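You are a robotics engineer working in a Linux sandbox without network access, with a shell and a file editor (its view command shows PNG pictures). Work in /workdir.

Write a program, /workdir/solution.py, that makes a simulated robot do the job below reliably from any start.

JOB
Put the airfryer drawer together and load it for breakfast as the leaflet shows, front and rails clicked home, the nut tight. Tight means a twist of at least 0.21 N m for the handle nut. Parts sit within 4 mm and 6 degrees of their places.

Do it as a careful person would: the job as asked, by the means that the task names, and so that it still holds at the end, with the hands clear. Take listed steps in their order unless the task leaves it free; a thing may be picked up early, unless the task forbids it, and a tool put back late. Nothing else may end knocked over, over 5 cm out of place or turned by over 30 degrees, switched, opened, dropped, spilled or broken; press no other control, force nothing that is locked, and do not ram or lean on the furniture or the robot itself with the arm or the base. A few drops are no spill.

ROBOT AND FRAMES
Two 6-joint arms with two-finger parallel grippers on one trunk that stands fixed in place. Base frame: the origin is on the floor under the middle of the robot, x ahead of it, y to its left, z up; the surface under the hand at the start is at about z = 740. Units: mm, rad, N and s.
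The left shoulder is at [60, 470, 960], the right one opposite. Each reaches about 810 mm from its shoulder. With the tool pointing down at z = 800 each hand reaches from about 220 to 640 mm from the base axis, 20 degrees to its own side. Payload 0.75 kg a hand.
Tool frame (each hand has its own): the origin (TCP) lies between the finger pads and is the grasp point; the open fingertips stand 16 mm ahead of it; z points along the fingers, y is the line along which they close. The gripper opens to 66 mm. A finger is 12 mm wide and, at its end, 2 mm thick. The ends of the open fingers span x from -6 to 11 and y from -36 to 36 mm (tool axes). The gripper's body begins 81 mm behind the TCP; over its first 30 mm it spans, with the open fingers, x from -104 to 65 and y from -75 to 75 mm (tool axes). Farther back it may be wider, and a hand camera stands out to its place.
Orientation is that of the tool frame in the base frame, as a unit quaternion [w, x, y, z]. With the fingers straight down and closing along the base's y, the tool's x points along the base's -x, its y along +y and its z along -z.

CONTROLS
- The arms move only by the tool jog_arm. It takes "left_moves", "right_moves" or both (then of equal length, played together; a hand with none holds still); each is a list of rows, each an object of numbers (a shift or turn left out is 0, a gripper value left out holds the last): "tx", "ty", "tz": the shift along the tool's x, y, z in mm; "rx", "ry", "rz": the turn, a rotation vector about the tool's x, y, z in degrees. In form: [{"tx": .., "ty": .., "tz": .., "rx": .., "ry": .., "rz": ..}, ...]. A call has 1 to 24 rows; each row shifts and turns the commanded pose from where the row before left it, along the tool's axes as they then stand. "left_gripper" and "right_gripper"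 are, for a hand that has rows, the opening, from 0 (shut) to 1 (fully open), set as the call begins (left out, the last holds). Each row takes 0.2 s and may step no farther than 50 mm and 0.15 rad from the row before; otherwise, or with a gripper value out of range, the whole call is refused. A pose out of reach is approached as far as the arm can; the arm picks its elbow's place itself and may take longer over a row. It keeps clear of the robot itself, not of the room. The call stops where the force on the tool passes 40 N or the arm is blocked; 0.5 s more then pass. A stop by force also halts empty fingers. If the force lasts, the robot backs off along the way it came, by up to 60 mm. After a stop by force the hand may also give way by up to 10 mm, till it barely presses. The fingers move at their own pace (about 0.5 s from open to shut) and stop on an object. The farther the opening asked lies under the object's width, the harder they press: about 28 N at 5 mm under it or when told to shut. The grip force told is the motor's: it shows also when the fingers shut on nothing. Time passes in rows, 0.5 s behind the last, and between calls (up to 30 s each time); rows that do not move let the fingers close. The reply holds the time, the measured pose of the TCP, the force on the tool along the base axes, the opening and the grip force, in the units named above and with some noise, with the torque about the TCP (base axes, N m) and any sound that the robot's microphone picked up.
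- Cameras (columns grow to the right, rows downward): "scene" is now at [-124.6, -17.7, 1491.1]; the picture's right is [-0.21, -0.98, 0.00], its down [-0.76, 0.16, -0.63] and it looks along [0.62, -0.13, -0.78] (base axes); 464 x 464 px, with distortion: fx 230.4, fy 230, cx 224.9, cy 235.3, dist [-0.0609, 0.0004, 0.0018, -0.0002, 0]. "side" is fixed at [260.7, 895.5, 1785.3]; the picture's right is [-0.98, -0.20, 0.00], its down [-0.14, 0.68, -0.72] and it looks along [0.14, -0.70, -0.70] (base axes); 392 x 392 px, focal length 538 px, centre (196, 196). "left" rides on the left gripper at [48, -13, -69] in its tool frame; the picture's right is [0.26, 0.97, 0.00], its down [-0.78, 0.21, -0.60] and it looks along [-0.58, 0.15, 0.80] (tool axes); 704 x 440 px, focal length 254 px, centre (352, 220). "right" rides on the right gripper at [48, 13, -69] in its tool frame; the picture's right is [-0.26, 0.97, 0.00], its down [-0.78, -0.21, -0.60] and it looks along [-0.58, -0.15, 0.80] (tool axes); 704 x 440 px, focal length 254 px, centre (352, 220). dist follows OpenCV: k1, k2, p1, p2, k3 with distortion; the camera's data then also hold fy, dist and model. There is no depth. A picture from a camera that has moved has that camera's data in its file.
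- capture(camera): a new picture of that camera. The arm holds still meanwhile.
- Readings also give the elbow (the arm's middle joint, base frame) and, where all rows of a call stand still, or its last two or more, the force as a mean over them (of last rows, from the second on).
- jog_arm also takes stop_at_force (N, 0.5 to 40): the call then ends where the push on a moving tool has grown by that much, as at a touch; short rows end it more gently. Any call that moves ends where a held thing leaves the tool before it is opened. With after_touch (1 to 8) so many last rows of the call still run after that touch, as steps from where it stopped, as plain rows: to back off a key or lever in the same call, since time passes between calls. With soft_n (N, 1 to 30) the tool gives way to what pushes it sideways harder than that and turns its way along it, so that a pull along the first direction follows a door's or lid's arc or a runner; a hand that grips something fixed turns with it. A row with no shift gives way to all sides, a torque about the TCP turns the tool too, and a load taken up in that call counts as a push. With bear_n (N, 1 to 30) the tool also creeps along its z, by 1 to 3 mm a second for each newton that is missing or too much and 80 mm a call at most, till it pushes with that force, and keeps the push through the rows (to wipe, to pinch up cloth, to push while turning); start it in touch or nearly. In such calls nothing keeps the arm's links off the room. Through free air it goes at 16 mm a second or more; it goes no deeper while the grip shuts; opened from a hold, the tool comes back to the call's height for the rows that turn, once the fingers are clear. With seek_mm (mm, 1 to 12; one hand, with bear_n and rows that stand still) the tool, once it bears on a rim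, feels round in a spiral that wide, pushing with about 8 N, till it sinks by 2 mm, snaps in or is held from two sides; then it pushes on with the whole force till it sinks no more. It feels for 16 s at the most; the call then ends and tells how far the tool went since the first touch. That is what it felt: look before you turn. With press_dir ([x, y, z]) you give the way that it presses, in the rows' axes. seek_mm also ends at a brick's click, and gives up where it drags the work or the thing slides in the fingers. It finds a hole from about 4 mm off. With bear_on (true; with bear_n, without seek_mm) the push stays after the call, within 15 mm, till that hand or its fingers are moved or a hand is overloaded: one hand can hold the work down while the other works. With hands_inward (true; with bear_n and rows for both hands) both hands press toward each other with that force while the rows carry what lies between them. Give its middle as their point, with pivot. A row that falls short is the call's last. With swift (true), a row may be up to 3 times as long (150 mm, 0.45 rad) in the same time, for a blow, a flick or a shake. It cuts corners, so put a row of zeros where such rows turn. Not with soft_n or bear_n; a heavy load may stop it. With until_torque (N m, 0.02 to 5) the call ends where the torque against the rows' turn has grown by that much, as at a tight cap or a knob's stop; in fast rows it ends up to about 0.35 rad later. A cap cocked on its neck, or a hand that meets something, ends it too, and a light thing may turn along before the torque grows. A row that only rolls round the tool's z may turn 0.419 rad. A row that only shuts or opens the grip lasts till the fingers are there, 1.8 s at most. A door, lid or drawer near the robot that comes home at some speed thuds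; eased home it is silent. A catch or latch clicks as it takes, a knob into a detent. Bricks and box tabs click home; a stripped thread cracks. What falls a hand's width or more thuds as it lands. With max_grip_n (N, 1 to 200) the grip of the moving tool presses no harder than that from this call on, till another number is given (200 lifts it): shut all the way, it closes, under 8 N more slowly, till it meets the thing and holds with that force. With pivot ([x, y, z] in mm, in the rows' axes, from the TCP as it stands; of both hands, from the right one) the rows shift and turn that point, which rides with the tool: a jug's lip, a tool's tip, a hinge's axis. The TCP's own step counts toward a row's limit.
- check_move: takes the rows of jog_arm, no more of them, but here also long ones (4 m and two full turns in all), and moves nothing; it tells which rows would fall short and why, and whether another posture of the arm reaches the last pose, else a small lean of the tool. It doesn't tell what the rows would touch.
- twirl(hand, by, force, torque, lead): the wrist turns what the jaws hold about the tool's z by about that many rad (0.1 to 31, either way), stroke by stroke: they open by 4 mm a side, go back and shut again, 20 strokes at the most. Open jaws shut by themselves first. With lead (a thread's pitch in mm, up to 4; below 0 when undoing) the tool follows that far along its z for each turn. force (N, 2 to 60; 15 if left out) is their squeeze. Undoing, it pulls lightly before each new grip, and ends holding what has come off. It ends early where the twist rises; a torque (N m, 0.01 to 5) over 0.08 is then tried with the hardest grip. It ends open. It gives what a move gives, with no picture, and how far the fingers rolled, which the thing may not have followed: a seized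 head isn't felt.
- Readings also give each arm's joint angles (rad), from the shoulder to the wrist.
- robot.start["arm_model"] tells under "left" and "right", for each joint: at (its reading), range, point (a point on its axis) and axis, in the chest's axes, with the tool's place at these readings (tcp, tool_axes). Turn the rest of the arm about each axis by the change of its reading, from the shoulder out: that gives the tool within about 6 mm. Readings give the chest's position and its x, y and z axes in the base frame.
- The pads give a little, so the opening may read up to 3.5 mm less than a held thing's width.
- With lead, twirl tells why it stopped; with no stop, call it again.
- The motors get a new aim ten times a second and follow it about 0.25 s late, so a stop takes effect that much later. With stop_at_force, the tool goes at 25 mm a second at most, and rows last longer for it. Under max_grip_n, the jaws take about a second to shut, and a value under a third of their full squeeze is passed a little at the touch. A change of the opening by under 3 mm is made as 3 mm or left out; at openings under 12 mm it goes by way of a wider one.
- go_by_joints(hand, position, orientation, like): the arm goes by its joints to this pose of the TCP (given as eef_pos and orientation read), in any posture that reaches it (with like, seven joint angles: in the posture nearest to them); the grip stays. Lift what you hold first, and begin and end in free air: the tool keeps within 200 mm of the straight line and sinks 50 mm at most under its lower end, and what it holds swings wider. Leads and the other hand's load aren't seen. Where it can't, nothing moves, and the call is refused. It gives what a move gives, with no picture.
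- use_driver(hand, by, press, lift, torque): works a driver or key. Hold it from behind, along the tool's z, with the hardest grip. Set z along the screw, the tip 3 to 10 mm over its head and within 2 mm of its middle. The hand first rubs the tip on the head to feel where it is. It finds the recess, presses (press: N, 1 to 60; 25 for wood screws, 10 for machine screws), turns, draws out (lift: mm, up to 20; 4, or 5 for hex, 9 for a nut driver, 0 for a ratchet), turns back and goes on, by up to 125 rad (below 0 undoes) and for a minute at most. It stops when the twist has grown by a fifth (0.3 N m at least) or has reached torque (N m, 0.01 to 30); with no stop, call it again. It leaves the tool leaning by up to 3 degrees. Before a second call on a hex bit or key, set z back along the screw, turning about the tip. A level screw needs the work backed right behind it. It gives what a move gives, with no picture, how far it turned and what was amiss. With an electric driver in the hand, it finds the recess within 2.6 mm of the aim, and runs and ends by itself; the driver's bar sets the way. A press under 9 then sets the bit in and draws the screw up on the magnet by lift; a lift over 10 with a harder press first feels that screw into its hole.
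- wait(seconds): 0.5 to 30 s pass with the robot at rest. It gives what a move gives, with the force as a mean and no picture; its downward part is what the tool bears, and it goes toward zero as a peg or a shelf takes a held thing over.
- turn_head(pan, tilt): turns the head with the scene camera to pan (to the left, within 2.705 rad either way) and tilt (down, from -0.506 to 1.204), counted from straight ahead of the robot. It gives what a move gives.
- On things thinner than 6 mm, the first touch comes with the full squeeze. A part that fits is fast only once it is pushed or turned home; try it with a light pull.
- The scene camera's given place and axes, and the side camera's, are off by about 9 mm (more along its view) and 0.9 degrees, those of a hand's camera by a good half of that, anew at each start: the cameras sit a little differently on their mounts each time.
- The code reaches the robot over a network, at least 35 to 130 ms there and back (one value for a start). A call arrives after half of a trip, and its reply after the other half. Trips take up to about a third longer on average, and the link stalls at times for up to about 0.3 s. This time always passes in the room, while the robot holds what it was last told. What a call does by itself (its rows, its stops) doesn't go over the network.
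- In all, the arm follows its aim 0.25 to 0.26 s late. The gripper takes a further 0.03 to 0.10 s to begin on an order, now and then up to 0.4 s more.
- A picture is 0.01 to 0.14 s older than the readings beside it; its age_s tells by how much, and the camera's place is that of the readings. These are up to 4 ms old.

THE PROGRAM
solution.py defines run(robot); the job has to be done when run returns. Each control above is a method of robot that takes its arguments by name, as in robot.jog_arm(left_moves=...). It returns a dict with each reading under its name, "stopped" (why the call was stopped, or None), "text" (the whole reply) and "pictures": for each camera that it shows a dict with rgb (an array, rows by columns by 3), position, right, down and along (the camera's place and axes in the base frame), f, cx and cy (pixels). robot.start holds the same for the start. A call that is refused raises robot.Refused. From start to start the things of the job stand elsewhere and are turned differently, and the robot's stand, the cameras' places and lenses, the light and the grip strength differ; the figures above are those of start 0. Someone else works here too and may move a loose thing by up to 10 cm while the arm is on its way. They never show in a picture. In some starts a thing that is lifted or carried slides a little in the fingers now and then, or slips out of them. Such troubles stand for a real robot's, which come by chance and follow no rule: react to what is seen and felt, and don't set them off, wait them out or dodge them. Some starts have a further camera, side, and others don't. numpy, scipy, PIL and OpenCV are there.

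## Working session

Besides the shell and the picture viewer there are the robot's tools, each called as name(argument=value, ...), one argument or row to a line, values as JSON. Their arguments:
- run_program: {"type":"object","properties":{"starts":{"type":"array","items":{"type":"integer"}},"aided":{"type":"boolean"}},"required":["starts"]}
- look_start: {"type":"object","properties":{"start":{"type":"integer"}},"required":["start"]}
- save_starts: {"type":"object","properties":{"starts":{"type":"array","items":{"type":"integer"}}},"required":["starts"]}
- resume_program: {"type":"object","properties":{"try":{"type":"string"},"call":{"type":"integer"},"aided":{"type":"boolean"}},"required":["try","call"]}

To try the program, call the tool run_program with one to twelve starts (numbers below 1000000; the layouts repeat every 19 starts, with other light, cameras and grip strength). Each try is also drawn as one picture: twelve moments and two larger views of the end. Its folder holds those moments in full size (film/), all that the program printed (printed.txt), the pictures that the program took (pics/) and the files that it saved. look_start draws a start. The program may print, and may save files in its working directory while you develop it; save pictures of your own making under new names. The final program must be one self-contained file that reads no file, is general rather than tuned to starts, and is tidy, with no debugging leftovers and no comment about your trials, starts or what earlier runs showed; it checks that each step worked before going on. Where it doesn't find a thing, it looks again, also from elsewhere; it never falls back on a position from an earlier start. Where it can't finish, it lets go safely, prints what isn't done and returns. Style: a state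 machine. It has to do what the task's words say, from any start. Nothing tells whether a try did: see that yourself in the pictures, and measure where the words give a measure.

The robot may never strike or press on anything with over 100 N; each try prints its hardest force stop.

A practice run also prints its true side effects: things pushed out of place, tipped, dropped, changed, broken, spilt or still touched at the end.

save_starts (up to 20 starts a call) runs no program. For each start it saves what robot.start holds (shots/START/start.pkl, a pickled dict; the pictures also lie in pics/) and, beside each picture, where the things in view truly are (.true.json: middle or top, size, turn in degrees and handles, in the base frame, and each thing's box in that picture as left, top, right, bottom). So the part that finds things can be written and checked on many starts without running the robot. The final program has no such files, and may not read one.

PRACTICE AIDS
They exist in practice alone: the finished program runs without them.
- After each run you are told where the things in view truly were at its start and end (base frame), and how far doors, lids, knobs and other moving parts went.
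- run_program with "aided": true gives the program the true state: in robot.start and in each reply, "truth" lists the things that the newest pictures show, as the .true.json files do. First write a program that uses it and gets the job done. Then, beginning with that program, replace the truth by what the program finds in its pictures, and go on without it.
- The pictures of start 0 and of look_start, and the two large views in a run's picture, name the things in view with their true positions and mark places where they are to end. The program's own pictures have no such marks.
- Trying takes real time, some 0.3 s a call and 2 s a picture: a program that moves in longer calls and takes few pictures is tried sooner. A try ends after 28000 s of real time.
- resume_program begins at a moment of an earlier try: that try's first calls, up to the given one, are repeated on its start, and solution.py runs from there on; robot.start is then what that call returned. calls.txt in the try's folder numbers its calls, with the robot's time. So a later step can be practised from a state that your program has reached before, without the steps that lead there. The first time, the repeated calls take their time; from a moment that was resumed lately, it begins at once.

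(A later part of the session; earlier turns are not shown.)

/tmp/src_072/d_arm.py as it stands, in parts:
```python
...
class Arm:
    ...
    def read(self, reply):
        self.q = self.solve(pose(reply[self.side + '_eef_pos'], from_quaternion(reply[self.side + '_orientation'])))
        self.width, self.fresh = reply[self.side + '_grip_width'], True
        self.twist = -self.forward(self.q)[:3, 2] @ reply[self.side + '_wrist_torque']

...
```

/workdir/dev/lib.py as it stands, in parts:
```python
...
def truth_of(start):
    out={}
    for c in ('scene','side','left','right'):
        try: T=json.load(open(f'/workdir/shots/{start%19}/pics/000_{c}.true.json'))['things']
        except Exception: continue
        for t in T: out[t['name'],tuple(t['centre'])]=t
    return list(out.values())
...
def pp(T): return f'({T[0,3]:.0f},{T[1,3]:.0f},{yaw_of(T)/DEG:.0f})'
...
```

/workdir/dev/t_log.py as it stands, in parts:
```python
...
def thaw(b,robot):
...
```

```bash
cd /workdir; cat src/h_find.py
```

```text
# ---------------------------------------------------------------- following and finding things in pictures

FAIR, SURE = .58, .73
HALF_TURN = pose(R=rz(np.pi))


def nudged(poses, d):
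    """Many poses, each with its own nudge."""
    out = np.array(np.broadcast_to(poses, (len(d), 4, 4)))
    out[:, :3, :3] = Rotation.from_rotvec(d[:, 3:]).as_matrix() @ out[:, :3, :3]
    out[:, :3, 3] += d[:, :3]
    return out


def distinct(points, scores, apart, most):
    """The indices of the best few that lie apart from each other; points has a row of numbers for each."""
    order, chosen = np.argsort(-scores), []
    while len(order) and len(chosen) < most:
        chosen.append(order[0])
        order = order[np.linalg.norm(points[order] - points[order[0]], axis=1) > apart]
    return np.array(chosen, int)


def best_fit(known, picture, edges, starts, doubt):
    """Fits from each of several starts, and keeps the fit with the most support."""
    before, results = (known.x, known.P), []
    for start in starts:
        known.x, known.P = before[0].copy(), before[1].copy()
        support = fit(known, picture, edges, start, doubt)
        results.append((sum(support[f] * edges[f].weight.sum() for f in edges), known.x, known.P, support))
    _, known.x, known.P, support = max(results, key=lambda result: result[0])
    return support


def acquire(world, picture, edges):
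    """Fits edges that may be far off, all by the same motion: many such motions are tried first."""
    known, C = world.known, picture.camera.T
    G = next(iter(edges)).motion() - picture.camera.motion()
    S = G @ known.P @ G.T + np.diag(spread(.01, .001) ** 2)
    root = np.linalg.cholesky(S)
    room = Edges.joined([e.moved(pose(-CENTRE) @ frame.T) for frame, e in edges.items()]).thinned(90)
    draws = world.rng.normal(size=(4000, 6)) * 1.2
    for blur, step in ((9, .45), (6, .3), (4, .2), (3, .12), (2, 0)):
        scores = picture.match(room, inv(C) @ nudged(pose(CENTRE), draws @ root.T), blur) - .004 * np.sum(draws ** 2, 1)
        best = draws[distinct(draws, scores, .8, 25 if step else 3)]
        draws = np.vstack([best, np.repeat(best, 60, 0) + world.rng.normal(size=(60 * len(best), 6)) * step])
    return best_fit(known, picture, edges, [known.x + known.P @ G.T @ np.linalg.solve(S, root @ d) for d in best], 2.5)


def regain(world, picture, root, sigma, enough=1.):
    """Seeks a part or a hand that may have shifted by sigma, with all that rides on it, unless it has enough support.
    Keeps the new fit if that is the better one, and tells the support."""
    def in_view():
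        edges = {thing: world.in_view(picture, thing) for thing in world.things if thing is root or thing.rides_on(root)}
        return {thing: e for thing, e in edges.items() if e.weight.sum() > 6}

    def mean(support):
        return sum(support[thing] * e.weight.sum() for thing, e in edges.items()) / max(1, sum(e.weight.sum() for e in edges.values()))

    known, edges = world.known, in_view()
    before, old = (known.x.copy(), known.P.copy()), mean({thing: support_of(picture, thing, e) for thing, e in edges.items()})
    if not edges or old > enough:
        return old
    root.loosen(sigma)
    acquire(world, picture, edges)
    edges = in_view()
    new = mean(fit(known, picture, edges, doubt=1.5)) if edges else 0.
    if new < old + .06:
        known.x, known.P = before
    return max(old, new)


def support_of(picture, frame, edges):
    return float(np.average(Trace(picture, frame, edges, 3).pull(np.zeros(len(edges)), .8)[1], weights=edges.weight))


def track(world, picture):
    """Fits all that a picture should show, and tells the support for each such thing. If they don't fit well,
    it tries what comes of doubting the camera's place."""
    known, results = world.known, []
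    before = known.x.copy(), known.P.copy()
    for doubted in (False, True):
        if doubted:
            known.x, known.P = before
            picture.camera.parent.loosen(spread(7., 1.5))
        seen = register(world, picture)
        loose = [sighting for thing, sighting in seen.items() if not thing.carried]
        evidence, amount = sum(each.evidence for each in loose), sum(each.amount for each in loose)
        results.append((evidence - doubted * (4 + .03 * amount), known.x, known.P, seen))
        if evidence >= .27 * amount or picture.camera.parent is None:
            break
    _, known.x, known.P, seen = max(results, key=lambda result: result[0])
    if picture.camera.parent and world.board in seen and seen[world.board].share > FAIR:
        world.allow_for_shove(picture.camera.parent)
    return seen


def register(world, picture):
    def in_view():
        edges = {thing: world.in_view(picture, thing) for thing in world.things}
        return {thing: e for thing, e in edges.items() if e.weight.sum() > 6}

    known, edges = world.known, in_view()
    loose = {thing: e for thing, e in edges.items() if not thing.carried}
    if not loose or min(Trace(picture, thing, e).doubt(known.P) for thing, e in loose.items()) < 3.5:
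        return settle_on(known, picture, edges, None)
    before = known.x.copy(), known.P.copy()
    acquire(world, picture, loose)
    start, edges = known.x, in_view()
    known.x, known.P = before
    return settle_on(known, picture, edges, 2., start)


def settle_on(known, picture, edges, doubt, start=None):
    """Fits edges, leaving out the things that get no support."""
    before, seen = (known.x.copy(), known.P.copy()), {}
    while edges:
        support = fit(known, picture, edges, start, doubt)
        seen.update({thing: Sighting(share, edges[thing].weight.sum()) for thing, share in support.items()})
        if min(support.values()) > .4:
            break
        known.x, known.P = before[0].copy(), before[1].copy()
        edges = {thing: e for thing, e in edges.items() if support[thing] > .4}
    return seen


class Sighting:
    """What share of a thing's edges a picture bore out, and how much edge there was to see."""

    def __init__(self, share, amount):
        self.share, self.amount, self.evidence = share, amount, (share - .45) * amount


def on_top(world, kind, rest, x, y, yaw):
    """The poses of a part that lies at these places: on the board, on the table, or across the board's edge."""
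    n, B = len(x), world.board.T
    poses = nudged(rest, np.c_[np.zeros((n, 5)), yaw])
    poses[:, :3, 3] = Rotation.from_rotvec(np.outer(yaw, UP)).apply(rest[:3, 3]) + np.c_[x, y, np.full(n, BOARD_TOP)]
    local = apply(inv(B), np.c_[x, y, np.full(n, BOARD_TOP)])[:, :2]
    axis = np.argmax(np.abs(local) - BOARD_HALF, 1)
    beyond = np.max(np.abs(local) - BOARD_HALF, 1)
    out = B[:3, axis].T * np.sign(local[np.arange(n), axis])[:, None]
    corners = apply(rest, kind.shape.all)
    foot = Rotation.from_rotvec(np.outer(-yaw, UP)).apply(out) @ corners[corners[:, 2] < 3].T
    step = BOARD_TOP - TABLE_TOP
    across = (beyond > 0) & (beyond + foot.min(1) < 0)
    tilt = np.where(across, np.arcsin(step / np.maximum(beyond + foot.max(1), 2 * step)), 0)
    hinge = np.c_[x, y, np.full(n, BOARD_TOP)] - out * beyond[:, None]
    turn = Rotation.from_rotvec(np.cross(UP, out) * tilt[:, None])
    poses[:, :3, :3], poses[:, :3, 3] = turn.as_matrix() @ poses[:, :3, :3], hinge + turn.apply(poses[:, :3, 3] - hinge)
    poses[:, 2, 3] -= step * ((beyond > 0) & ~across)
    if kind is KINDS['spit']:
        poses[:, 2, 3] += RACK_RISE * (np.abs(local - RACK_MIDDLE) < RACK_HALF).all(1)
    return poses


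def at_rest(world, part):
    """The pose in which a part comes to stand that is let go upright."""
    x, y, _ = part.middle[:, None]
    return on_top(world, part.kind, part.kind.rests[0][0], x, y, np.array([yaw_of(part.T)]))[0]


def resting_doubt(world, thing, T):
    """How unsure a part's pose is that was just seen or put there. Across the board's edge it may be tilted,
    but the pan only once its middle is there."""
    on_board = inv(world.board.T) @ T
    beyond = np.max(np.abs(apply(on_board, thing.shape.all)[:, :2]) - BOARD_HALF, 1)
    if thing is world.pan and np.all(np.abs(apply(on_board, thing.kind.middle)[:2]) < BOARD_HALF - 15):
        return spread((4, 4, .3), (.2, .2, 4))
    if beyond.min() < 8 and beyond.max() > -3:
        return spread((4, 4, 2), (*[min(8, 300 / thing.shape.radius)] * 2, 4))
    return spread((4, 4, .3), (.5, .5, 4))


def rate(picture, kind, poses, blur):
    """How well a part matches a picture in each of many poses."""
    seen_as = inv(picture.camera.T) @ poses
    eyes = -np.einsum('nji,nj->ni', seen_as[:, :3, :3], seen_as[:, :3, 3]) - kind.middle
    keys = np.round(np.c_[unit(eyes) * 3.5, 2 * np.log(np.linalg.norm(eyes, axis=1))]).astype(int)
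    keys, group = np.unique(keys, axis=0, return_inverse=True)
    scores = np.zeros(len(poses))
    for k, key in enumerate(map(tuple, keys)):
        if key not in kind.shape.views:
            eye = kind.middle + unit(np.add(key[:3], .01)) * np.exp(key[3] / 2)
            kind.shape.views[key] = edges_of(kind.shape, eye, 100.).thinned(56)
        members = np.flatnonzero(group.ravel() == k)
        scores[members] = picture.match(kind.shape.views[key], seen_as[members], blur)
    return scores


def coloured(picture, thing, poses):
    """Whether most spots of a part are in plain view, and have its colour, in each of many poses."""
    seen_as = inv(picture.camera.T) @ poses
    X = thing.kind.spots @ seen_as[:, :3, :3].transpose(0, 2, 1) + seen_as[:, None, :3, 3]
    uv = picture.project(X)
    free = picture.free(uv) & (X[..., 2] > 30)
    right = picture.shows(thing.colour, uv) & free
    return (free.mean(1) > .55) & (right.sum(1) >= .7 * free.sum(1))


def candidates(world, picture, thing, centre, radius):
    """The few poses within radius of centre, and on or about the board, in which a part matches a picture best."""
    kind, found = thing.kind, []
    scale = np.linalg.norm(picture.camera.T[:3, 3] - centre) / picture.focal[0]
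    step = np.clip(kind.shape.radius / 8, 5, 12) * np.clip(scale, .7, 1.3)
    grid = np.mgrid[-radius:radius + 1:step, -radius:radius + 1:step].reshape(2, -1).T
    grid = grid[np.linalg.norm(grid, axis=1) <= radius] + centre[:2]
    on_board = apply(inv(world.board.T), np.c_[grid, np.full(len(grid), BOARD_TOP)])[:, :2]
    grid = grid[np.all(np.abs(on_board) < BOARD_HALF + 180, 1) & (on_board[:, 1] < BOARD_HALF[1] + 90)]
    for rest, period in kind.rests:
        turn = 1.2 * step / kind.shape.radius
        inside = np.c_[grid, np.full(len(grid), BOARD_TOP + apply(rest, kind.spots.mean(0))[2])]
        X = apply(inv(picture.camera.T), inside)
        near = grid[picture.free(picture.project(X)) & (X[:, 2] > 30) & picture.shows(thing.colour, picture.project(X), 3)]
        yaws = np.arange(0, max(period, 1e-3), turn)
        draws = np.c_[np.repeat(near, len(yaws), 0), np.tile(yaws, len(near))]
        for shrink, most in ((.5, 30), (.3, 12), (.15, 6), (0, 3)):
            if not len(draws):
                break
            poses = on_top(world, kind, rest, *draws.T)
            right = coloured(picture, thing, poses)
            draws, poses = draws[right], poses[right]
            if not len(draws):
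                break
            scores = rate(picture, kind, poses, max(1.3, 1.3 * shrink * step / scale))
            cycle = draws[:, 2] * 2 * np.pi / max(period, 1e-3) * (period > 0)
            best = distinct(np.c_[draws[:, :2], 30 * np.cos(cycle), 30 * np.sin(cycle)], scores, 1.5 * step, most)
            if not shrink:
                found += [(scores[k], poses[k]) for k in best]
            noise = world.rng.normal(size=(40 * len(best), 3)) * shrink * [step, step, turn * (period > 0)]
            draws = np.vstack([draws[best], np.repeat(draws[best], 40, 0) + noise])
    found.sort(key=lambda each: -each[0])
    return [T for score, T in found[:4] if score > max(.36, found[0][0] - .2)]


def try_poses(world, picture, thing, poses, least=FAIR, doubt=resting_doubt, parent=None, plain=.55):
    """Fits a part from each of some poses, and keeps the best fit, if that is a good one."""
    known, others = world.known, [other for other in world.things if other not in (thing, world.board) and not other.rides_on(thing)]
    before, results = (known.x.copy(), known.P.copy(), thing.nominal, thing.parent, thing.found), []
    for T in poses:
        thing.put(T if parent is None else inv(parent.T) @ T, doubt(world, thing, T), parent)
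        edges = world.in_view(picture, thing)
        whole = edges_of(thing.shape, apply(inv(T), picture.camera.T[:3, 3]), picture.focal[0]).weight.sum()
        if edges.weight.sum() > max(5, plain * whole):
            sighting = Sighting(fit(known, picture, {thing: edges}, doubt=2.5)[thing], edges.weight.sum())
            rivals = [other for other in others if parent is None and gap(thing.shape, thing.T, other.shape, other.T, 0) < -3]
            if sighting.share > least and all(other.best.share < min(SURE, sighting.share) for other in rivals):
                results.append((sighting, rivals, (known.x.copy(), known.P.copy(), thing.nominal, parent, True)))
        known.x, known.P = before[0].copy(), before[1].copy()
    sighting, rivals, state = max(results, key=lambda result: result[0].evidence, default=(None, [], before))
    known.x, known.P, thing.nominal, thing.parent, thing.found = state
    thing.best = sighting or thing.best
    for other in rivals:
        other.found = False
    return sighting


def find(world, picture, thing, centre, radius, least=FAIR):
    """Searches a picture for a part that lies within radius of centre, and has at least so much support."""
    picture.blind = blind_spots(world, picture, thing)
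    poses = candidates(world, picture, thing, centre, radius)
    picture.blind = None
    if thing.votes:
        poses = [T if abs(wrap(yaw_of(T) - yaw_of(thing.T))) < np.pi / 2 else T @ HALF_TURN for T in poses]
    if thing.found and np.linalg.norm(thing.middle[:2] - centre[:2]) < radius:
        poses = [thing.T] + [T for T in poses if not thing.kind.alike(T, thing.T)]
    return try_poses(world, picture, thing, poses, least)


def blind_spots(world, picture, but):
    """The pixels that are taken by the hands and by known parts."""
    C, mask = picture.camera.T, np.zeros(picture.size[::-1], np.uint8)
    bodies = [(thing.shape, thing.T) for thing in world.parts
              if thing.found and thing is not but and (thing.parent or thing.best.share >= SURE or thing.kind is getattr(but, 'kind', None))]
    for hand in world.hands.values():
        bodies += hand.bodies()[:2 if picture.camera is hand.camera else 4]
    for shape, T in bodies:
        for corners in shape.corners:
            X = apply(inv(C) @ T, corners)
            if X[:, 2].max() > 20:
                X[:, 2] = np.maximum(X[:, 2], 3)
                cv2.fillConvexPoly(mask, cv2.convexHull(np.clip(picture.project(X), -9e3, 9e3).astype(np.int32)), 1)
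    return mask > 0


def take_white(world, picture):
    """Tells a picture the colour of the board in it."""
    grid = np.mgrid[-440:441:20, -155:156:20, 0:1].reshape(3, -1).T
    X = apply(inv(picture.camera.T) @ world.board.T, grid)
    picture.blind = blind_spots(world, picture, None)
    uv = picture.project(X)
    colours = picture.colour_at(uv[picture.free(uv) & (X[:, 2] > 30)])
    picture.blind = None
    if len(colours) > 15:
        picture.camera.white = np.median(colours[colours.min(1) >= np.median(colours.min(1))], 0)


def weigh_ends(world, picture, part):
    """Lets a picture vote on which end of a part has the badge, and turns the part round if the votes are for that."""
    badge, C = part.kind.badge, picture.camera.T
    if badge is None or not part.found or (part is world.pan and world.front.parent is part):
        return
    picture.blind = blind_spots(world, picture, part)
    for vote, T in ((1, part.T), (-1, part.T @ HALF_TURN)):
        X = apply(inv(C) @ T, badge)
        uv = picture.project(X)
        plain = picture.free(uv) & (X[:, 2] > 30)
        if part is world.pan:
            plain &= ~part.shape.hides(apply(HALF_TURN @ inv(T), C[:3, 3]), apply(HALF_TURN, badge), 4.)
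        dark = picture.shows('charcoal' if part is world.pan else 'black', uv[plain], int(part is not world.pan))
        part.votes = min(4., part.votes + vote * (2 * dark.sum() - len(dark)) / len(badge))
    picture.blind = None
    if part.votes < 0:
        part.nominal, part.votes = part.nominal @ HALF_TURN, -part.votes


def find_board(world, picture):
    """The board lies across the robot's view, with its rack on the right."""
    known, board = world.known, world.board
    x, y, yaw = (a.ravel() for a in np.mgrid[340:640:10, -340:300:14, -112:-67:2.5])
    poses = nudged(pose((0, 0, BOARD_TOP)), np.c_[x, y, np.zeros((len(x), 3)), yaw * DEG])
    edges = edges_of(board.shape, np.array([0, -600., 700.]), 100.).thinned(80)
    scores = picture.match(edges, inv(picture.camera.T) @ poses, 3.)
    before, results = (known.x.copy(), known.P.copy()), []
    for k in distinct(np.c_[x, y, 7 * yaw], scores, 30, 6):
        board.put(poses[k], spread((30, 30, .1), (.03, .03, 3)))
        share = fit(known, picture, {board: world.in_view(picture, board)}, doubt=4.)[board]
        results.append((share, known.x, known.P, poses[k]))
        known.x, known.P = before[0].copy(), before[1].copy()
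    share, known.x, known.P, board.nominal = max(results, key=lambda result: result[0])
    return share


def take_stock(world, picture, parts):
    """Checks loose parts against a picture, and searches it for those that are missing or in doubt."""
    seen = track(world, picture)
    take_white(world, picture)
    middle = world.board.T[:3, 3] if picture.camera.parent is None else np.r_[picture.camera.T[:2, 3], BOARD_TOP]
    for part in parts:
        if part in seen and seen[part].amount > .8 * part.best.amount:
            if not find(world, picture, part, part.middle, 25) and seen[part].share < .5:
                part.found = False
        if not part.found or part.best.share < SURE:
            find(world, picture, part, middle, 560, part.best.share + .06 if part.found else FAIR)
    for part in world.parts if picture.camera.parent else [world.pan]:
        weigh_ends(world, picture, part)
```

```bash
cd /workdir; cat src/f_sight.py; sed -n 150,260p src/e_world.py
```

```text
# ---------------------------------------------------------------- pictures and the edges in them

BINS = 16

# Colours by their brightness and the logarithms of red over green and green over blue, all beside the board's white.
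COLOURS = {'dark': lambda light, red, yellow: (light < .58) & (np.hypot(red, yellow) < .2),
           'black': lambda light, red, yellow: (light < .33) & (np.hypot(red, yellow) < .25),
           'charcoal': lambda light, red, yellow: (light < .38) & (np.hypot(red + .03, yellow + .05) < .11),
           'slate': lambda light, red, yellow: (light < .95) & (np.hypot(red + .03, yellow + .06) < .1),
           'grey': lambda light, red, yellow: np.hypot(red + .02, yellow + .03) < .13,
           'red': lambda light, red, yellow: (red > .6) & (yellow < .33),
           'pink': lambda light, red, yellow: (red > .3) & (red < .65) & (yellow > -.02) & (yellow < .25),
           'orange': lambda light, red, yellow: (red > .4) & (yellow > .42),
           'teal': lambda light, red, yellow: red < -.45}


class Picture:
    def __init__(self, data, camera):
        self.camera, self.rgb = camera, np.asarray(data['rgb'])
        self.smooth = cv2.GaussianBlur(self.rgb.astype(np.float32), (0, 0), .6)
        self.size = np.array(self.rgb.shape[1::-1])
        self.focal = np.array([data['f'], data.get('fy', data['f'])])
        self.middle = np.array([data['cx'], data['cy']]) - .5
        self.bend = data.get('dist')
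        grey = self.smooth.mean(2)
        self.grain = max(1.2, 4 * float(np.median(np.abs(grey[1:] - grey[:-1]))))
        self.blind, self._gaps, self._masks = None, None, {}

    def project(self, X):
        """Pixels of points in the camera's frame."""
        xy = X[..., :2] / np.maximum(X[..., 2:], 1.)
        if self.bend is not None:
            k1, k2, p1, p2 = self.bend[:4]
            x, y = np.clip(xy[..., 0], -1.6, 1.6), np.clip(xy[..., 1], -1.6, 1.6)
            r2 = x * x + y * y
            k = 1 + r2 * (k1 + r2 * k2)
            xy = np.stack([x * k + 2 * p1 * x * y + p2 * (r2 + 2 * x * x), y * k + 2 * p2 * x * y + p1 * (r2 + 2 * y * y)], -1)
        return xy * self.focal + self.middle

    def within(self, uv, border=3):
        return np.all((uv > border) & (uv < self.size - 1 - border), -1)

    def colour_at(self, uv):
        uv = np.clip(np.round(uv).astype(int), 0, self.size - 1)
        return self.smooth[uv[..., 1], uv[..., 0]]

    def free(self, uv):
        """Whether pixels lie in the picture and outside its blind spots."""
        if self.blind is None:
            return self.within(uv)
        pixel = np.clip(uv + .5, 0, self.size - 1).astype(int)
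        return self.within(uv) & ~self.blind[pixel[..., 1], pixel[..., 0]]

    def shows(self, colour, uv, slack=0):
        """Whether there is a colour at pixels, or within slack of them."""
        if (colour, slack) not in self._masks:
            rgb = (self.smooth + 2) / self.camera.white
            mask = COLOURS[colour](rgb.mean(2), np.log(rgb[..., 0] / rgb[..., 1]), np.log(rgb[..., 1] / rgb[..., 2]))
            if colour == 'grey':
                mask &= self.gaps.min(0) < 9
            self._masks[colour, slack] = cv2.dilate(mask.astype(np.uint8), np.ones((2 * slack + 1,) * 2)) > 0
        pixel = np.clip(uv + .5, 0, self.size - 1).astype(int)
        return self._masks[colour, slack][pixel[..., 1], pixel[..., 0]]

    def edges_across(self, uv, normal, tone, reach):
        """For each pixel, the places along its normal where an edge crosses, and how clear each is."""
        s = np.arange(-reach - 1, reach + 1.01, .5)
        profile = 0
        for aside in (-1.5, 0, 1.5):
            p = ((uv + aside * normal[:, ::-1] * [-1, 1])[:, None] + s[:, None] * normal[:, None]).astype(np.float32)
            profile = profile + cv2.remap(self.smooth, p, None, cv2.INTER_LINEAR, borderMode=cv2.BORDER_REPLICATE) / 3
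        step = profile[:, 2:] - profile[:, :-2]
        light = step.mean(2)
        hue = np.linalg.norm(step - light[..., None], axis=2)
        g = np.hypot(np.where(light * tone[:, None] > 0, .3 * light, light), .8 * hue)
        before, here, after = g[:, :-2], g[:, 1:-1], g[:, 2:]
        place = s[2:-2] + .5 * np.clip(.5 * (before - after) / np.minimum(before - 2 * here + after, -1e-6), -.5, .5)
        contrast = here / (self.grain + .04 * profile[:, 2:-2].mean(2))
        return place, ((here > before) & (here >= after)) * contrast ** 2 / (1 + contrast ** 2)

    @property
    def gaps(self):
        """Each pixel's distance to the next edge: by the way to its light side, then by its direction alone."""
        if self._gaps is None:
            dx, dy = (cv2.Sobel(self.smooth, cv2.CV_32F, *way, scale=.125) for way in ((1, 0), (0, 1)))
            best = np.argmax(dx * dx + dy * dy, 2)[..., None]
            scale = 100 / (self.grain + .04 * self.smooth.mean(2))
            dx, dy = (np.take_along_axis(d, best, 2)[..., 0] * scale for d in (dx, dy))
            edge = cv2.Canny(*(np.clip(d, -3e4, 3e4).astype(np.int16) for d in (dx, dy)), 90, 140, L2gradient=True) > 0
            turn = np.arctan2(dy, dx) * BINS / (2 * np.pi)
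            gaps = [cv2.distanceTransform((~(edge & (np.abs(wrap(turn - b, BINS)) < .9))).astype(np.uint8), cv2.DIST_L2, 3)
                    for b in range(BINS)]
            self._gaps = np.minimum(gaps + [np.minimum(gaps[b], gaps[b - BINS // 2]) for b in range(BINS)], 60)
        return self._gaps

    def match(self, edges, poses, blur):
        """How well edges lie on the picture's own, for each of many poses of their frame in the camera's."""
        scores = []
        for T in np.array_split(poses.astype(np.float32), len(poses) // 2000 + 1):
            turn = T[:, :3, :3].transpose(0, 2, 1)
            X = edges.point.astype(np.float32) @ turn + T[:, None, :3, 3]
            across = np.cross(X, edges.along.astype(np.float32) @ turn)
            across *= np.sign(np.sum(across * (edges.out.astype(np.float32) @ turn), -1, keepdims=True))
            way = np.round(np.arctan2(across[..., 1], across[..., 0]) * BINS / (2 * np.pi)).astype(int)
            layer = np.where(edges.tone == 0, BINS + way % BINS, (way + (edges.tone > 0) * (BINS // 2)) % BINS)
            uv = self.project(X)
            pixel = np.clip(uv + .5, 0, self.size - 1).astype(int)
            near = np.exp(-.5 * np.square(self.gaps[layer, pixel[..., 1], pixel[..., 0]] / blur))
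            scores.append(np.where(self.free(uv), near, .35) @ edges.weight / edges.weight.sum())
        return np.concatenate(scores)


class Edges:
    """Samples of edges in some frame: each one's point, direction, way out of the part, tone and weight."""

    def __init__(self, point, along, out, tone, weight):
        self.point, self.along, self.out, self.tone, self.weight = point, along, out, tone, weight

    def __len__(self):
        return len(self.point)

    def pick(self, chosen):
        return Edges(self.point[chosen], self.along[chosen], self.out[chosen], self.tone[chosen], self.weight[chosen])

    def thinned(self, most):
        """At most so many samples of equal weight."""
        total = np.cumsum(self.weight)
        if len(self) <= most:
            return self
        few = self.pick(np.searchsorted(total, (np.arange(most) + .5) / most * total[-1]))
        few.weight = np.full(most, total[-1] / most)
        return few

    def moved(self, T):
        return Edges(apply(T, self.point), self.along @ T[:3, :3].T, self.out @ T[:3, :3].T, self.tone, self.weight)

    @staticmethod
    def joined(many):
        return Edges(*(np.concatenate([getattr(e, key) for e in many]) for key in ('point', 'along', 'out', 'tone', 'weight')))


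def edges_of(shape, eye, focal):
    """The edges that a shape shows to an eye in its frame, weighted by their length in pixels."""
    view = eye - shape.point
    first, second = np.sum(unit(view) * shape.n1, 1), np.sum(unit(view) * shape.n2, 1)
    mark = shape.sharp < 0
    crease = (first > 0) & (second > 0) & (shape.sharp > 0)
    pixels = focal * shape.length * np.linalg.norm(np.cross(unit(view), shape.along), axis=1) / np.linalg.norm(view, axis=1)
    edges = Edges(shape.point, shape.along, shape.n1 * ~mark[:, None] + shape.n2, np.where(crease, 0, shape.tone),
                  np.where(crease, shape.sharp, 1) * shape.weight * np.minimum(pixels, 8) / 8)
    edges = edges.pick(np.where(mark, first > .15, crease | (first * second < 0)))
    return edges.pick(~shape.hides(eye, edges.point))


def finger_edges(width, eye):
    """The edges of both fingers in the tool's frame, but for the inner ones of a finger that turns its face away."""
    rows = []
    for k in (1, -1):
        for n, (a, b, out) in enumerate(FINGER_EDGES):
            if n == 2 or k * eye[1] < width / 2 - 8:
                for t in np.linspace(.04, .96, 5 if n == 0 else 14):
                    rows.append(np.r_[(a + (b - a) * t + [0, width / 2, 0]) * [1, k, 1], unit(b - a) * [1, k, 1], out])
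    rows = np.array(rows)
    return Edges(rows[:, :3], rows[:, 3:6], rows[:, 6:], np.full(len(rows), -1), np.ones(len(rows)))


class Trace:
    """The edges of one frame in one picture, as the filter now has them, and the picture's edges beside them."""

    def __init__(self, picture, frame, edges, reach=0):
        C, room = picture.camera.T, edges.moved(frame.T)
        X = apply(inv(C), room.point)
        uv = picture.project(X)
        along = unit(picture.project(X + .1 * room.along @ C[:3, :3]) - uv)
        normal = along[:, ::-1] * [-1, 1]
        normal *= np.sign(np.sum(normal * (picture.project(X + .1 * room.out @ C[:3, :3]) - uv), 1) + 1e-12)[:, None]
        slope = picture.focal[0] / X[:, 2:] * np.c_[normal, -np.sum(normal * X[:, :2], 1) / X[:, 2]] @ C[:3, :3].T
        self.J, self.weight = np.c_[slope, np.cross(room.point - CENTRE, slope)], edges.weight
        self.G = frame.motion() - picture.camera.motion()
        if reach:
            self.place, self.clear = picture.edges_across(uv, normal, edges.tone, reach)

    def doubt(self, P):
        """By how many pixels the edges may be off."""
        return np.sqrt(np.average(np.sum(self.J @ (self.G @ P @ self.G.T) * self.J, 1), weights=self.weight))

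    def pull(self, shift, blur):
        """Where the picture's edges draw each sample from the given shift, and how surely."""
        off = self.place - shift[:, None]
        near = self.clear * np.exp(-.5 * np.square(off / blur))
        total = near.sum(1)
        return shift + (near * off).sum(1) / (total + 1e-9), total / (total + .15)


def fit(known, picture, edges, start=None, doubt=None):
    """Updates the filter so that the edges of some frames lie on the picture's; tells what share of each does."""
    prior, frames = known.x.copy(), list(edges)
    if start is not None:
        known.x = start.copy()
    blurs = np.array([np.clip(doubt or Trace(picture, f, edges[f]).doubt(known.P), 1.2, 7) for f in frames])
    while True:
        traces = [Trace(picture, f, edges[f], int(2.5 * b + 1.5)) for f, b in zip(frames, blurs)]
        G = np.vstack([t.G for t in traces])
        cross = known.P @ G.T
        S, linear, shift = G @ cross, G @ (known.x - prior), np.zeros(len(G))
        for _ in range(4):
            H, b, support = np.zeros((len(G), len(G))), np.zeros(len(G)), {}
            for k, (frame, trace, blur) in enumerate(zip(frames, traces, blurs)):
                own = slice(6 * k, 6 * k + 6)
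                target, sure = trace.pull(trace.J @ shift[own], blur)
                support[frame] = float(np.average(sure, weights=trace.weight))
                weight = sure * trace.weight / blur ** 2 / (1 + trace.weight.sum() / 150)
                H[own, own], b[own] = trace.J.T @ (trace.J * weight[:, None]), trace.J.T @ (weight * target)
            gain = np.linalg.inv(np.eye(len(G)) + H @ S)
            change = cross @ (gain @ (b + H @ linear))
            shift = G @ change - linear
        known.x = prior + change
        if blurs.max() <= .8:
            P = known.P - cross @ gain @ H @ cross.T
            known.P = (P + P.T) / 2
            return support
        blurs = np.maximum(blurs * .72, .8)
        """How much each of many poses is like those at which the hand has met trouble."""
        return sum(np.exp(-np.sum(np.square((T - bad)[..., :3, :] / [.7, .7, .7, 70]), (-1, -2))) for bad in self.shunned)

    def bodies(self, T=None, width=None):
        """The shapes of the hand and their poses."""
        T, width = self.T if T is None else T, self.arm.width if width is None else width
        return hand_bodies(T, width) + [(FOREARM_SHAPE, self.arm.forearm(T))]


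class Thing(Frame):
    """A part, or the board."""

    def __init__(self, known, kind, colour):
        super().__init__(known, np.eye(4), np.zeros(6))
        self.kind, self.colour, self.shape, self.found = KINDS[kind], colour, KINDS[kind].shape, False
        self.name, self.best, self.votes = f'{colour} {kind}' if kind == 'mould' else kind, None, 0.
        self.seat, self.came_from = None, None
        self.seated = self.fast = self.doubted = self.slid = False
        self.detours = self.misses = self.pushes = self.searches = self.shifts = self.stuck = 0

    @property
    def middle(self):
        return apply(self.T, self.kind.middle)

    def put(self, T, sigma, parent=None):
        super().put(T, sigma, parent)
        self.found = True

    def turn_like(self, T):
        """Of the poses in which it looks the same, takes the one nearest to T."""
        step, axis, period = inv(self.T) @ T, self.kind.axis, self.kind.period
        if axis is None:
            turn = rz(period * round(yaw_of(step) / period))
        else:
            turn = rot(axis * (rotvec(step[:3, :3]) @ axis))
        self.nominal = self.nominal @ pose(R=turn)


class Seat:
    """Where a part belongs on its base, how far above that place it first meets the base, and under which height it
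    has found its way in.

    Some parts are pushed home with a force, and for some the hand may feel about for the way in. Before it is
    lined up, a part waits a little aside of its entry, and over it. It is lowered toward a height beyond its place."""

    def __init__(self, base, place, entry, caught, push=0., feel=0., aside=0., over=22., play=1.2, beyond=7.):
        self.base, self.local = base, pose(place)
        self.entry, self.caught, self.push, self.feel, self.beyond = entry, caught, push, feel, beyond
        self.waiting, self.play, self.costs = pose((aside, 0, entry + over)), play, None

    @property
    def T(self):
        return self.base.T @ self.local

    @property
    def goal(self):
        """The place once the base is exactly in its own."""
        return self.base.seat.goal @ self.local if self.base.seat else self.T

    def offset(self, part):
        return inv(self.T) @ part.T

    def height(self, part):
        return self.offset(part)[2, 3]

    def has_caught(self, part):
        """A part that is pushed home may also have slid down beside its seat."""
        offset = self.offset(part)
        return offset[2, 3] < self.caught and (not self.push or (np.hypot(*offset[:2, 3]) < 8 and offset[2, 2] > .97))

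    def on(self, pan_pose):
        return (self.base.seat.on(pan_pose) if self.base.seat else pan_pose) @ self.local
```

```bash
cd /workdir/dev; export OMP_NUM_THREADS=1 OPENBLAS_NUM_THREADS=1 PYTHONPATH=.:$PYTHONPATH; cat ../src/g_world.py; cat > tmp.py <<'E'
from lib import *
import os
for d in sorted(glob.glob('/workdir/runs/07[12]_*')+glob.glob('/workdir/runs/068_*')):
    tag=os.path.basename(d);s=int(tag.split('start')[1])
    ns=sorted(int(f.split('_')[-1][:-3]) for f in glob.glob(d+'/state_*.pk'))
    out=[]
    R=None
    for n in (ns[1],ns[2],ns[3],ns[len(ns)//3],ns[-1]):
        class Q: Refused=ValueError
        try:
            j=thaw(open(d+f'/state_{n}.pk','rb').read(),Q())
        except Exception as e: out.append(str(e)[:20]);continue
        w=j.world;B=w.board.T;sd=np.sqrt(np.diag(w.known.P)[w.board.block])
        out.append(f'{n}:{pp(B)}')
    print(tag,' '.join(out),[ (t['centre'][:2],t.get('yaw')) for t in truth_of(s) if 'board' in t['name']])
E
python3 tmp.py
```

```text
# ---------------------------------------------------------------- the world: hands, parts, and looking at them

AIM_PIXEL = np.array([0., -.38, 1.])


class World:
    def __init__(self, robot):
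        self.rig, self.known, self.rng = Rig(robot), Filter(), np.random.default_rng(0)
        self.hands = {side: Hand(self.known, arm) for side, arm in self.rig.arms.items()}
        self.scene_camera = None
        self.board, self.pan, self.front, self.handle, self.nut, self.plate = (Thing(self.known, *what) for what in (
            ('board', 'grey'), ('pan', 'dark'), ('front', 'dark'), ('handle', 'slate'), ('nut', 'red'), ('plate', 'black')))
        self.moulds = [Thing(self.known, 'mould', colour) for colour in ('teal', 'teal', 'orange', 'orange')]
        self.rails = [Thing(self.known, 'rail', 'grey') for _ in range(2)]
        self.spits = [Thing(self.known, 'spit', 'pink') for _ in range(4)]
        self.parts = [self.pan, self.front, self.plate, self.nut, *self.moulds, *self.spits, self.handle, *self.rails]
        self.leaflet = [self.front, self.handle, self.nut, self.plate, *self.moulds, *self.rails, *self.spits]
        self.front.seat = Seat(self.pan, (107.5, 0, 10), 25.4, 18., push=16., feel=4., aside=12., beyond=1.)
        self.handle.seat = Seat(self.front, (26.4, 0, 45), 30., 4.5, feel=5., aside=10., over=10.)
        self.nut.seat = Seat(self.front, (26.4, 0, 69), 6.5, 3.7, feel=6., aside=10., over=10.)
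        self.plate.seat = Seat(self.pan, (0, 0, 3.6), 68., 6., play=2.)
        for mould, (x, y) in zip(self.moulds, ((-45, 36), (45, -36), (45, 36), (-45, -36))):
            mould.seat = Seat(self.plate, (x, y, 0), 15., 6.)
        for rail, y in zip(self.rails, (78.5, -78.5)):
            rail.seat = Seat(self.pan, (0, y, 65.6), 17.4, 8., push=19., feel=3.)
        for spit, x in zip(self.spits, (-60, -20, 20, 60)):
            spit.seat = Seat(self.pan, (x, -.5, 83.3), 10., 4.5, beyond=4.)
        self.nut_tight = False

    @property
    def things(self):
        return [thing for thing in [self.board] + self.parts if thing.found]

    def binds(self, part):
        """Whether the part is the front, on the tongues of the pan. Lifted from there, it may take the pan along."""
        return part is self.front and part.seat.has_caught(part)

    def other(self, hand):
        return self.hands['left' if hand.arm.side == 'right' else 'right']

    def share_out(self):
        """Of two loose parts that are alike, the one more to the left gets the seat that is more to the left."""
        for a, b in (self.moulds[:2], self.moulds[2:], self.rails):
            crossed = (a.middle[1] - b.middle[1]) * (a.seat.T[1, 3] - b.seat.T[1, 3]) < 0
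            if crossed and all(part.found and part.parent is None and not part.misses for part in (a, b)):
                i, j = self.leaflet.index(a), self.leaflet.index(b)
                self.leaflet[i], self.leaflet[j], a.seat, b.seat = b, a, b.seat, a.seat

    def allow_for_shove(self, hand):
        """If a hand that looks down, where its readings are best known, seems far off them, it is the board that has been
        shifted, with all that lies on it."""
        drift, together = self.known.x[hand.drift][:2], np.zeros((len(self.known.x), 6))
        if np.linalg.norm(drift) > 15 and hand.T[2, 2] < -.7 and not self.other(hand).held:
            for thing in self.things:
                if thing.parent is None:
                    thing.nominal = pose((*-drift, 0)) @ thing.nominal
                    thing.loosen(spread((1., 1., 0), (0, 0, .5)))
                    together[thing.block] = hinged(spread((3., 3., 0), (0, 0, 1.)), thing.T[:3, 3] - CENTRE)
            self.known.loosen(slice(None), together)
            drift[:] = 0

    # room

    def obstacles(self, but=(), hands=None):
        """Shapes and poses of all that is known, but for some things or hands and what rides on them."""
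        bodies = [(thing.shape, thing.T) for thing in self.things if not any(thing is one or thing.rides_on(one) for one in but)]
        return bodies + [body for hand in (self.hands.values() if hands is None else hands) if hand not in but for body in hand.bodies()]

    def room(self, bodies, obstacles, enough=30., need=-np.inf):
        """How far bodies keep from obstacles, the table and what stands behind the board."""
        corners = np.vstack([apply(T, shape.all) for shape, T in bodies])
        least = min(enough, corners[:, 2].min() - TABLE_TOP)
        if self.board.found:
            behind = apply(inv(self.board.T), corners)
            least = min(least, np.min(BOARD_HALF[1] + 95 + .3 * behind[:, 2] - behind[:, 1]))
        return least_gap(bodies, obstacles, least, need)

    def clear(self, bodies, obstacles, need):
        return self.room(bodies, obstacles, need, need) >= need

    # pictures

    def take(self, hand=None):
        """A picture from a hand's camera, or from the head's."""
        name = hand.arm.side if hand else 'scene'
        data = self.rig.call('capture', camera=name)['pictures'][name]
        C = pose(data['position'], square_up(np.c_[data['right'], data['down'], data['along']]))
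        if hand:
            hand.see(C)
        elif self.scene_camera is None:
            self.scene_camera = Camera(self.known, C, spread(9., .8))
        for each in self.hands.values():
            each.catch_up()
        camera = hand.camera if hand else self.scene_camera
        camera.picture = Picture(data, camera)
        return camera.picture

    def in_view(self, picture, thing):
        """The edges of a thing that a picture should show."""
        C, T = picture.camera.T, thing.T
        edges = edges_of(thing.shape, apply(inv(T), C[:3, 3]), picture.focal[0])
        X = apply(inv(C) @ T, edges.point)
        edges = edges.pick((X[:, 2] > 25) & picture.within(picture.project(X)))
        blinds = [(other.shape, other.T, -.25) for other in self.things if other is not thing]
        for hand in self.hands.values():
            blinds += [(shape, B, 1.) for shape, B in hand.bodies()[:2 if picture.camera is hand.camera else 4]]
        for shape, B, margin in blinds:
            if len(edges):
                edges = edges.pick(~shape.hides(apply(inv(B), C[:3, 3]), apply(inv(B) @ T, edges.point), margin))
        return edges.thinned(260) if len(edges) else edges

    def views(self, hand, target, distance, heights=(90, 75, 60), rolls=range(0, 360, 20)):
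        """Poses of the tool from which its camera has target clear of the fingers, with their joint angles."""
        aim = unit(hand.camera.local[:3, :3] @ AIM_PIXEL)
        side = unit(np.cross(aim, UP))
        for height in heights:
            for bearing in range(0, 360, 30) if height < 90 else (0,):
                out = rz(bearing * DEG) @ ry(-height * DEG)[:, 0]
                level = rz(bearing * DEG)[:, 1]
                R0 = np.c_[-out, level, np.cross(-out, level)] @ np.c_[aim, side, np.cross(aim, side)].T
                for roll in rolls:
                    R = rot(out * roll * DEG) @ R0
                    T = pose(target + out * distance - R @ hand.camera.local[:3, 3], R)
                    q = hand.joints_for(T)
                    if hand.arm.reaches(T, q, 8):
                        yield T, q, (height, bearing)Traceback (most recent call last):
  File "/workdir/dev/tmp.py", line 5, in <module>
    ns=sorted(int(f.split('_')[-1][:-3]) for f in glob.glob(d+'/state_*.pk'))
  File "/workdir/dev/tmp.py", line 5, in <genexpr>
    ns=sorted(int(f.split('_')[-1][:-3]) for f in glob.glob(d+'/state_*.pk'))
              ~~~^^^^^^^^^^^^^^^^^^^^^^^
ValueError: invalid literal for int() with base 10: 'end'
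```

```bash
cd /workdir/dev; export OMP_NUM_THREADS=1 OPENBLAS_NUM_THREADS=1 PYTHONPATH=.:$PYTHONPATH; sed -i "s#state_\*.pk#state_[0-9]*.pk#" tmp.py; python3 tmp.py
```

```text
068_start1012 'Q' object has no at 'Q' object has no at 'Q' object has no at 'Q' object has no at 'Q' object has no at [([482.0, -20.0], -91.0)]
068_start1018 'Q' object has no at 'Q' object has no at 'Q' object has no at 'Q' object has no at 'Q' object has no at [([490.0, -20.0], -90.0)]
068_start214 'Q' object has no at 'Q' object has no at 'Q' object has no at 'Q' object has no at 'Q' object has no at [([482.0, -20.0], -91.0)]
068_start313 'Q' object has no at 'Q' object has no at 'Q' object has no at 'Q' object has no at 'Q' object has no at [([490.0, -120.0], -90.0)]
068_start403 'Q' object has no at 'Q' object has no at 'Q' object has no at 'Q' object has no at 'Q' object has no at [([440.0, -120.0], -90.0)]
068_start430 'Q' object has no at 'Q' object has no at 'Q' object has no at 'Q' object has no at 'Q' object has no at [([446.0, -12.0], -91.0)]
071_start500 'Q' object has no at 'Q' object has no at 'Q' object has no at 'Q' object has no at 'Q' object has no at [([476.0, -126.0], -89.0)]
071_start501 'Q' object has no at 'Q' object has no at 'Q' object has no at 'Q' object has no at 'Q' object has no at [([490.0, -170.0], -90.0)]
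071_start502 'Q' object has no at 'Q' object has no at 'Q' object has no at 'Q' object has no at 'Q' object has no at [([484.0, 15.0], -91.0)]
071_start503 'Q' object has no at 'Q' object has no at 'Q' object has no at 'Q' object has no at 'Q' object has no at [([490.0, -120.0], -90.0)]
071_start504 'Q' object has no at 'Q' object has no at 'Q' object has no at 'Q' object has no at 'Q' object has no at [([440.0, -70.0], -90.0)]
071_start505 'Q' object has no at 'Q' object has no at 'Q' object has no at 'Q' object has no at 'Q' object has no at [([490.0, -20.0], -90.0)]
071_start506 'Q' object has no at 'Q' object has no at 'Q' object has no at 'Q' object has no at 'Q' object has no at [([446.0, -12.0], -91.0)]
071_start507 'Q' object has no at 'Q' object has no at 'Q' object has no at 'Q' object has no at 'Q' object has no at [([490.0, -120.0], -90.0)]
071_start508 'Q' object has no at 'Q' object has no at 'Q' object has no at 'Q' object has no at 'Q' object has no at [([490.0, -120.0], -90.0)]
071_start509 'Q' object has no at 'Q' object has no at 'Q' object has no at 'Q' object has no at 'Q' object has no at [([491.0, -35.0], -88.0)]
071_start510 'Q' object has no at 'Q' object has no at 'Q' object has no at 'Q' object has no at 'Q' object has no at [([492.0, 80.0], -89.0)]
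071_start511 'Q' object has no at 'Q' object has no at 'Q' object has no at 'Q' object has no at 'Q' object has no at [([490.0, -120.0], -90.0)]
072_start512 'Q' object has no at 'Q' object has no at 'Q' object has no at 'Q' object has no at 'Q' object has no at [([440.0, 22.0], -89.0)]
072_start513 'Q' object has no at 'Q' object has no at 'Q' object has no at 'Q' object has no at 'Q' object has no at [([440.0, -120.0], -90.0)]
072_start514 'Q' object has no at 'Q' object has no at 'Q' object has no at 'Q' object has no at 'Q' object has no at [([490.0, -70.0], -90.0)]
072_start515 'Q' object has no at 'Q' object has no at 'Q' object has no at 'Q' object has no at 'Q' object has no at [([486.0, -128.0], -88.0)]
072_start516 'Q' object has no at 'Q' object has no at 'Q' object has no at 'Q' object has no at 'Q' object has no at [([489.0, -113.0], -90.0)]
072_start517 'Q' object has no at 'Q' object has no at 'Q' object has no at 'Q' object has no at 'Q' object has no at [([440.0, -120.0], -90.0)]
072_start518 'Q' object has no at 'Q' object has no at 'Q' object has no at 'Q' object has no at 'Q' object has no at [([482.0, -20.0], -91.0)]
072_start529 'Q' object has no at 'Q' object has no at 'Q' object has no at 'Q' object has no at 'Q' object has no at [([492.0, 80.0], -89.0)]
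072_start531 'Q' object has no at 'Q' object has no at 'Q' object has no at 'Q' object has no at 'Q' object has no at [([440.0, 22.0], -89.0)]
072_start533 'Q' object has no at 'Q' object has no at 'Q' object has no at 'Q' object has no at 'Q' object has no at [([490.0, -70.0], -90.0)]
072_start549 'Q' object has no at 'Q' object has no at 'Q' object has no at 'Q' object has no at 'Q' object has no at [([490.0, -120.0], -90.0)]
072_start568 'Q' object has no at 'Q' object has no at 'Q' object has no at 'Q' object has no at 'Q' object has no at [([490.0, -120.0], -90.0)]
```

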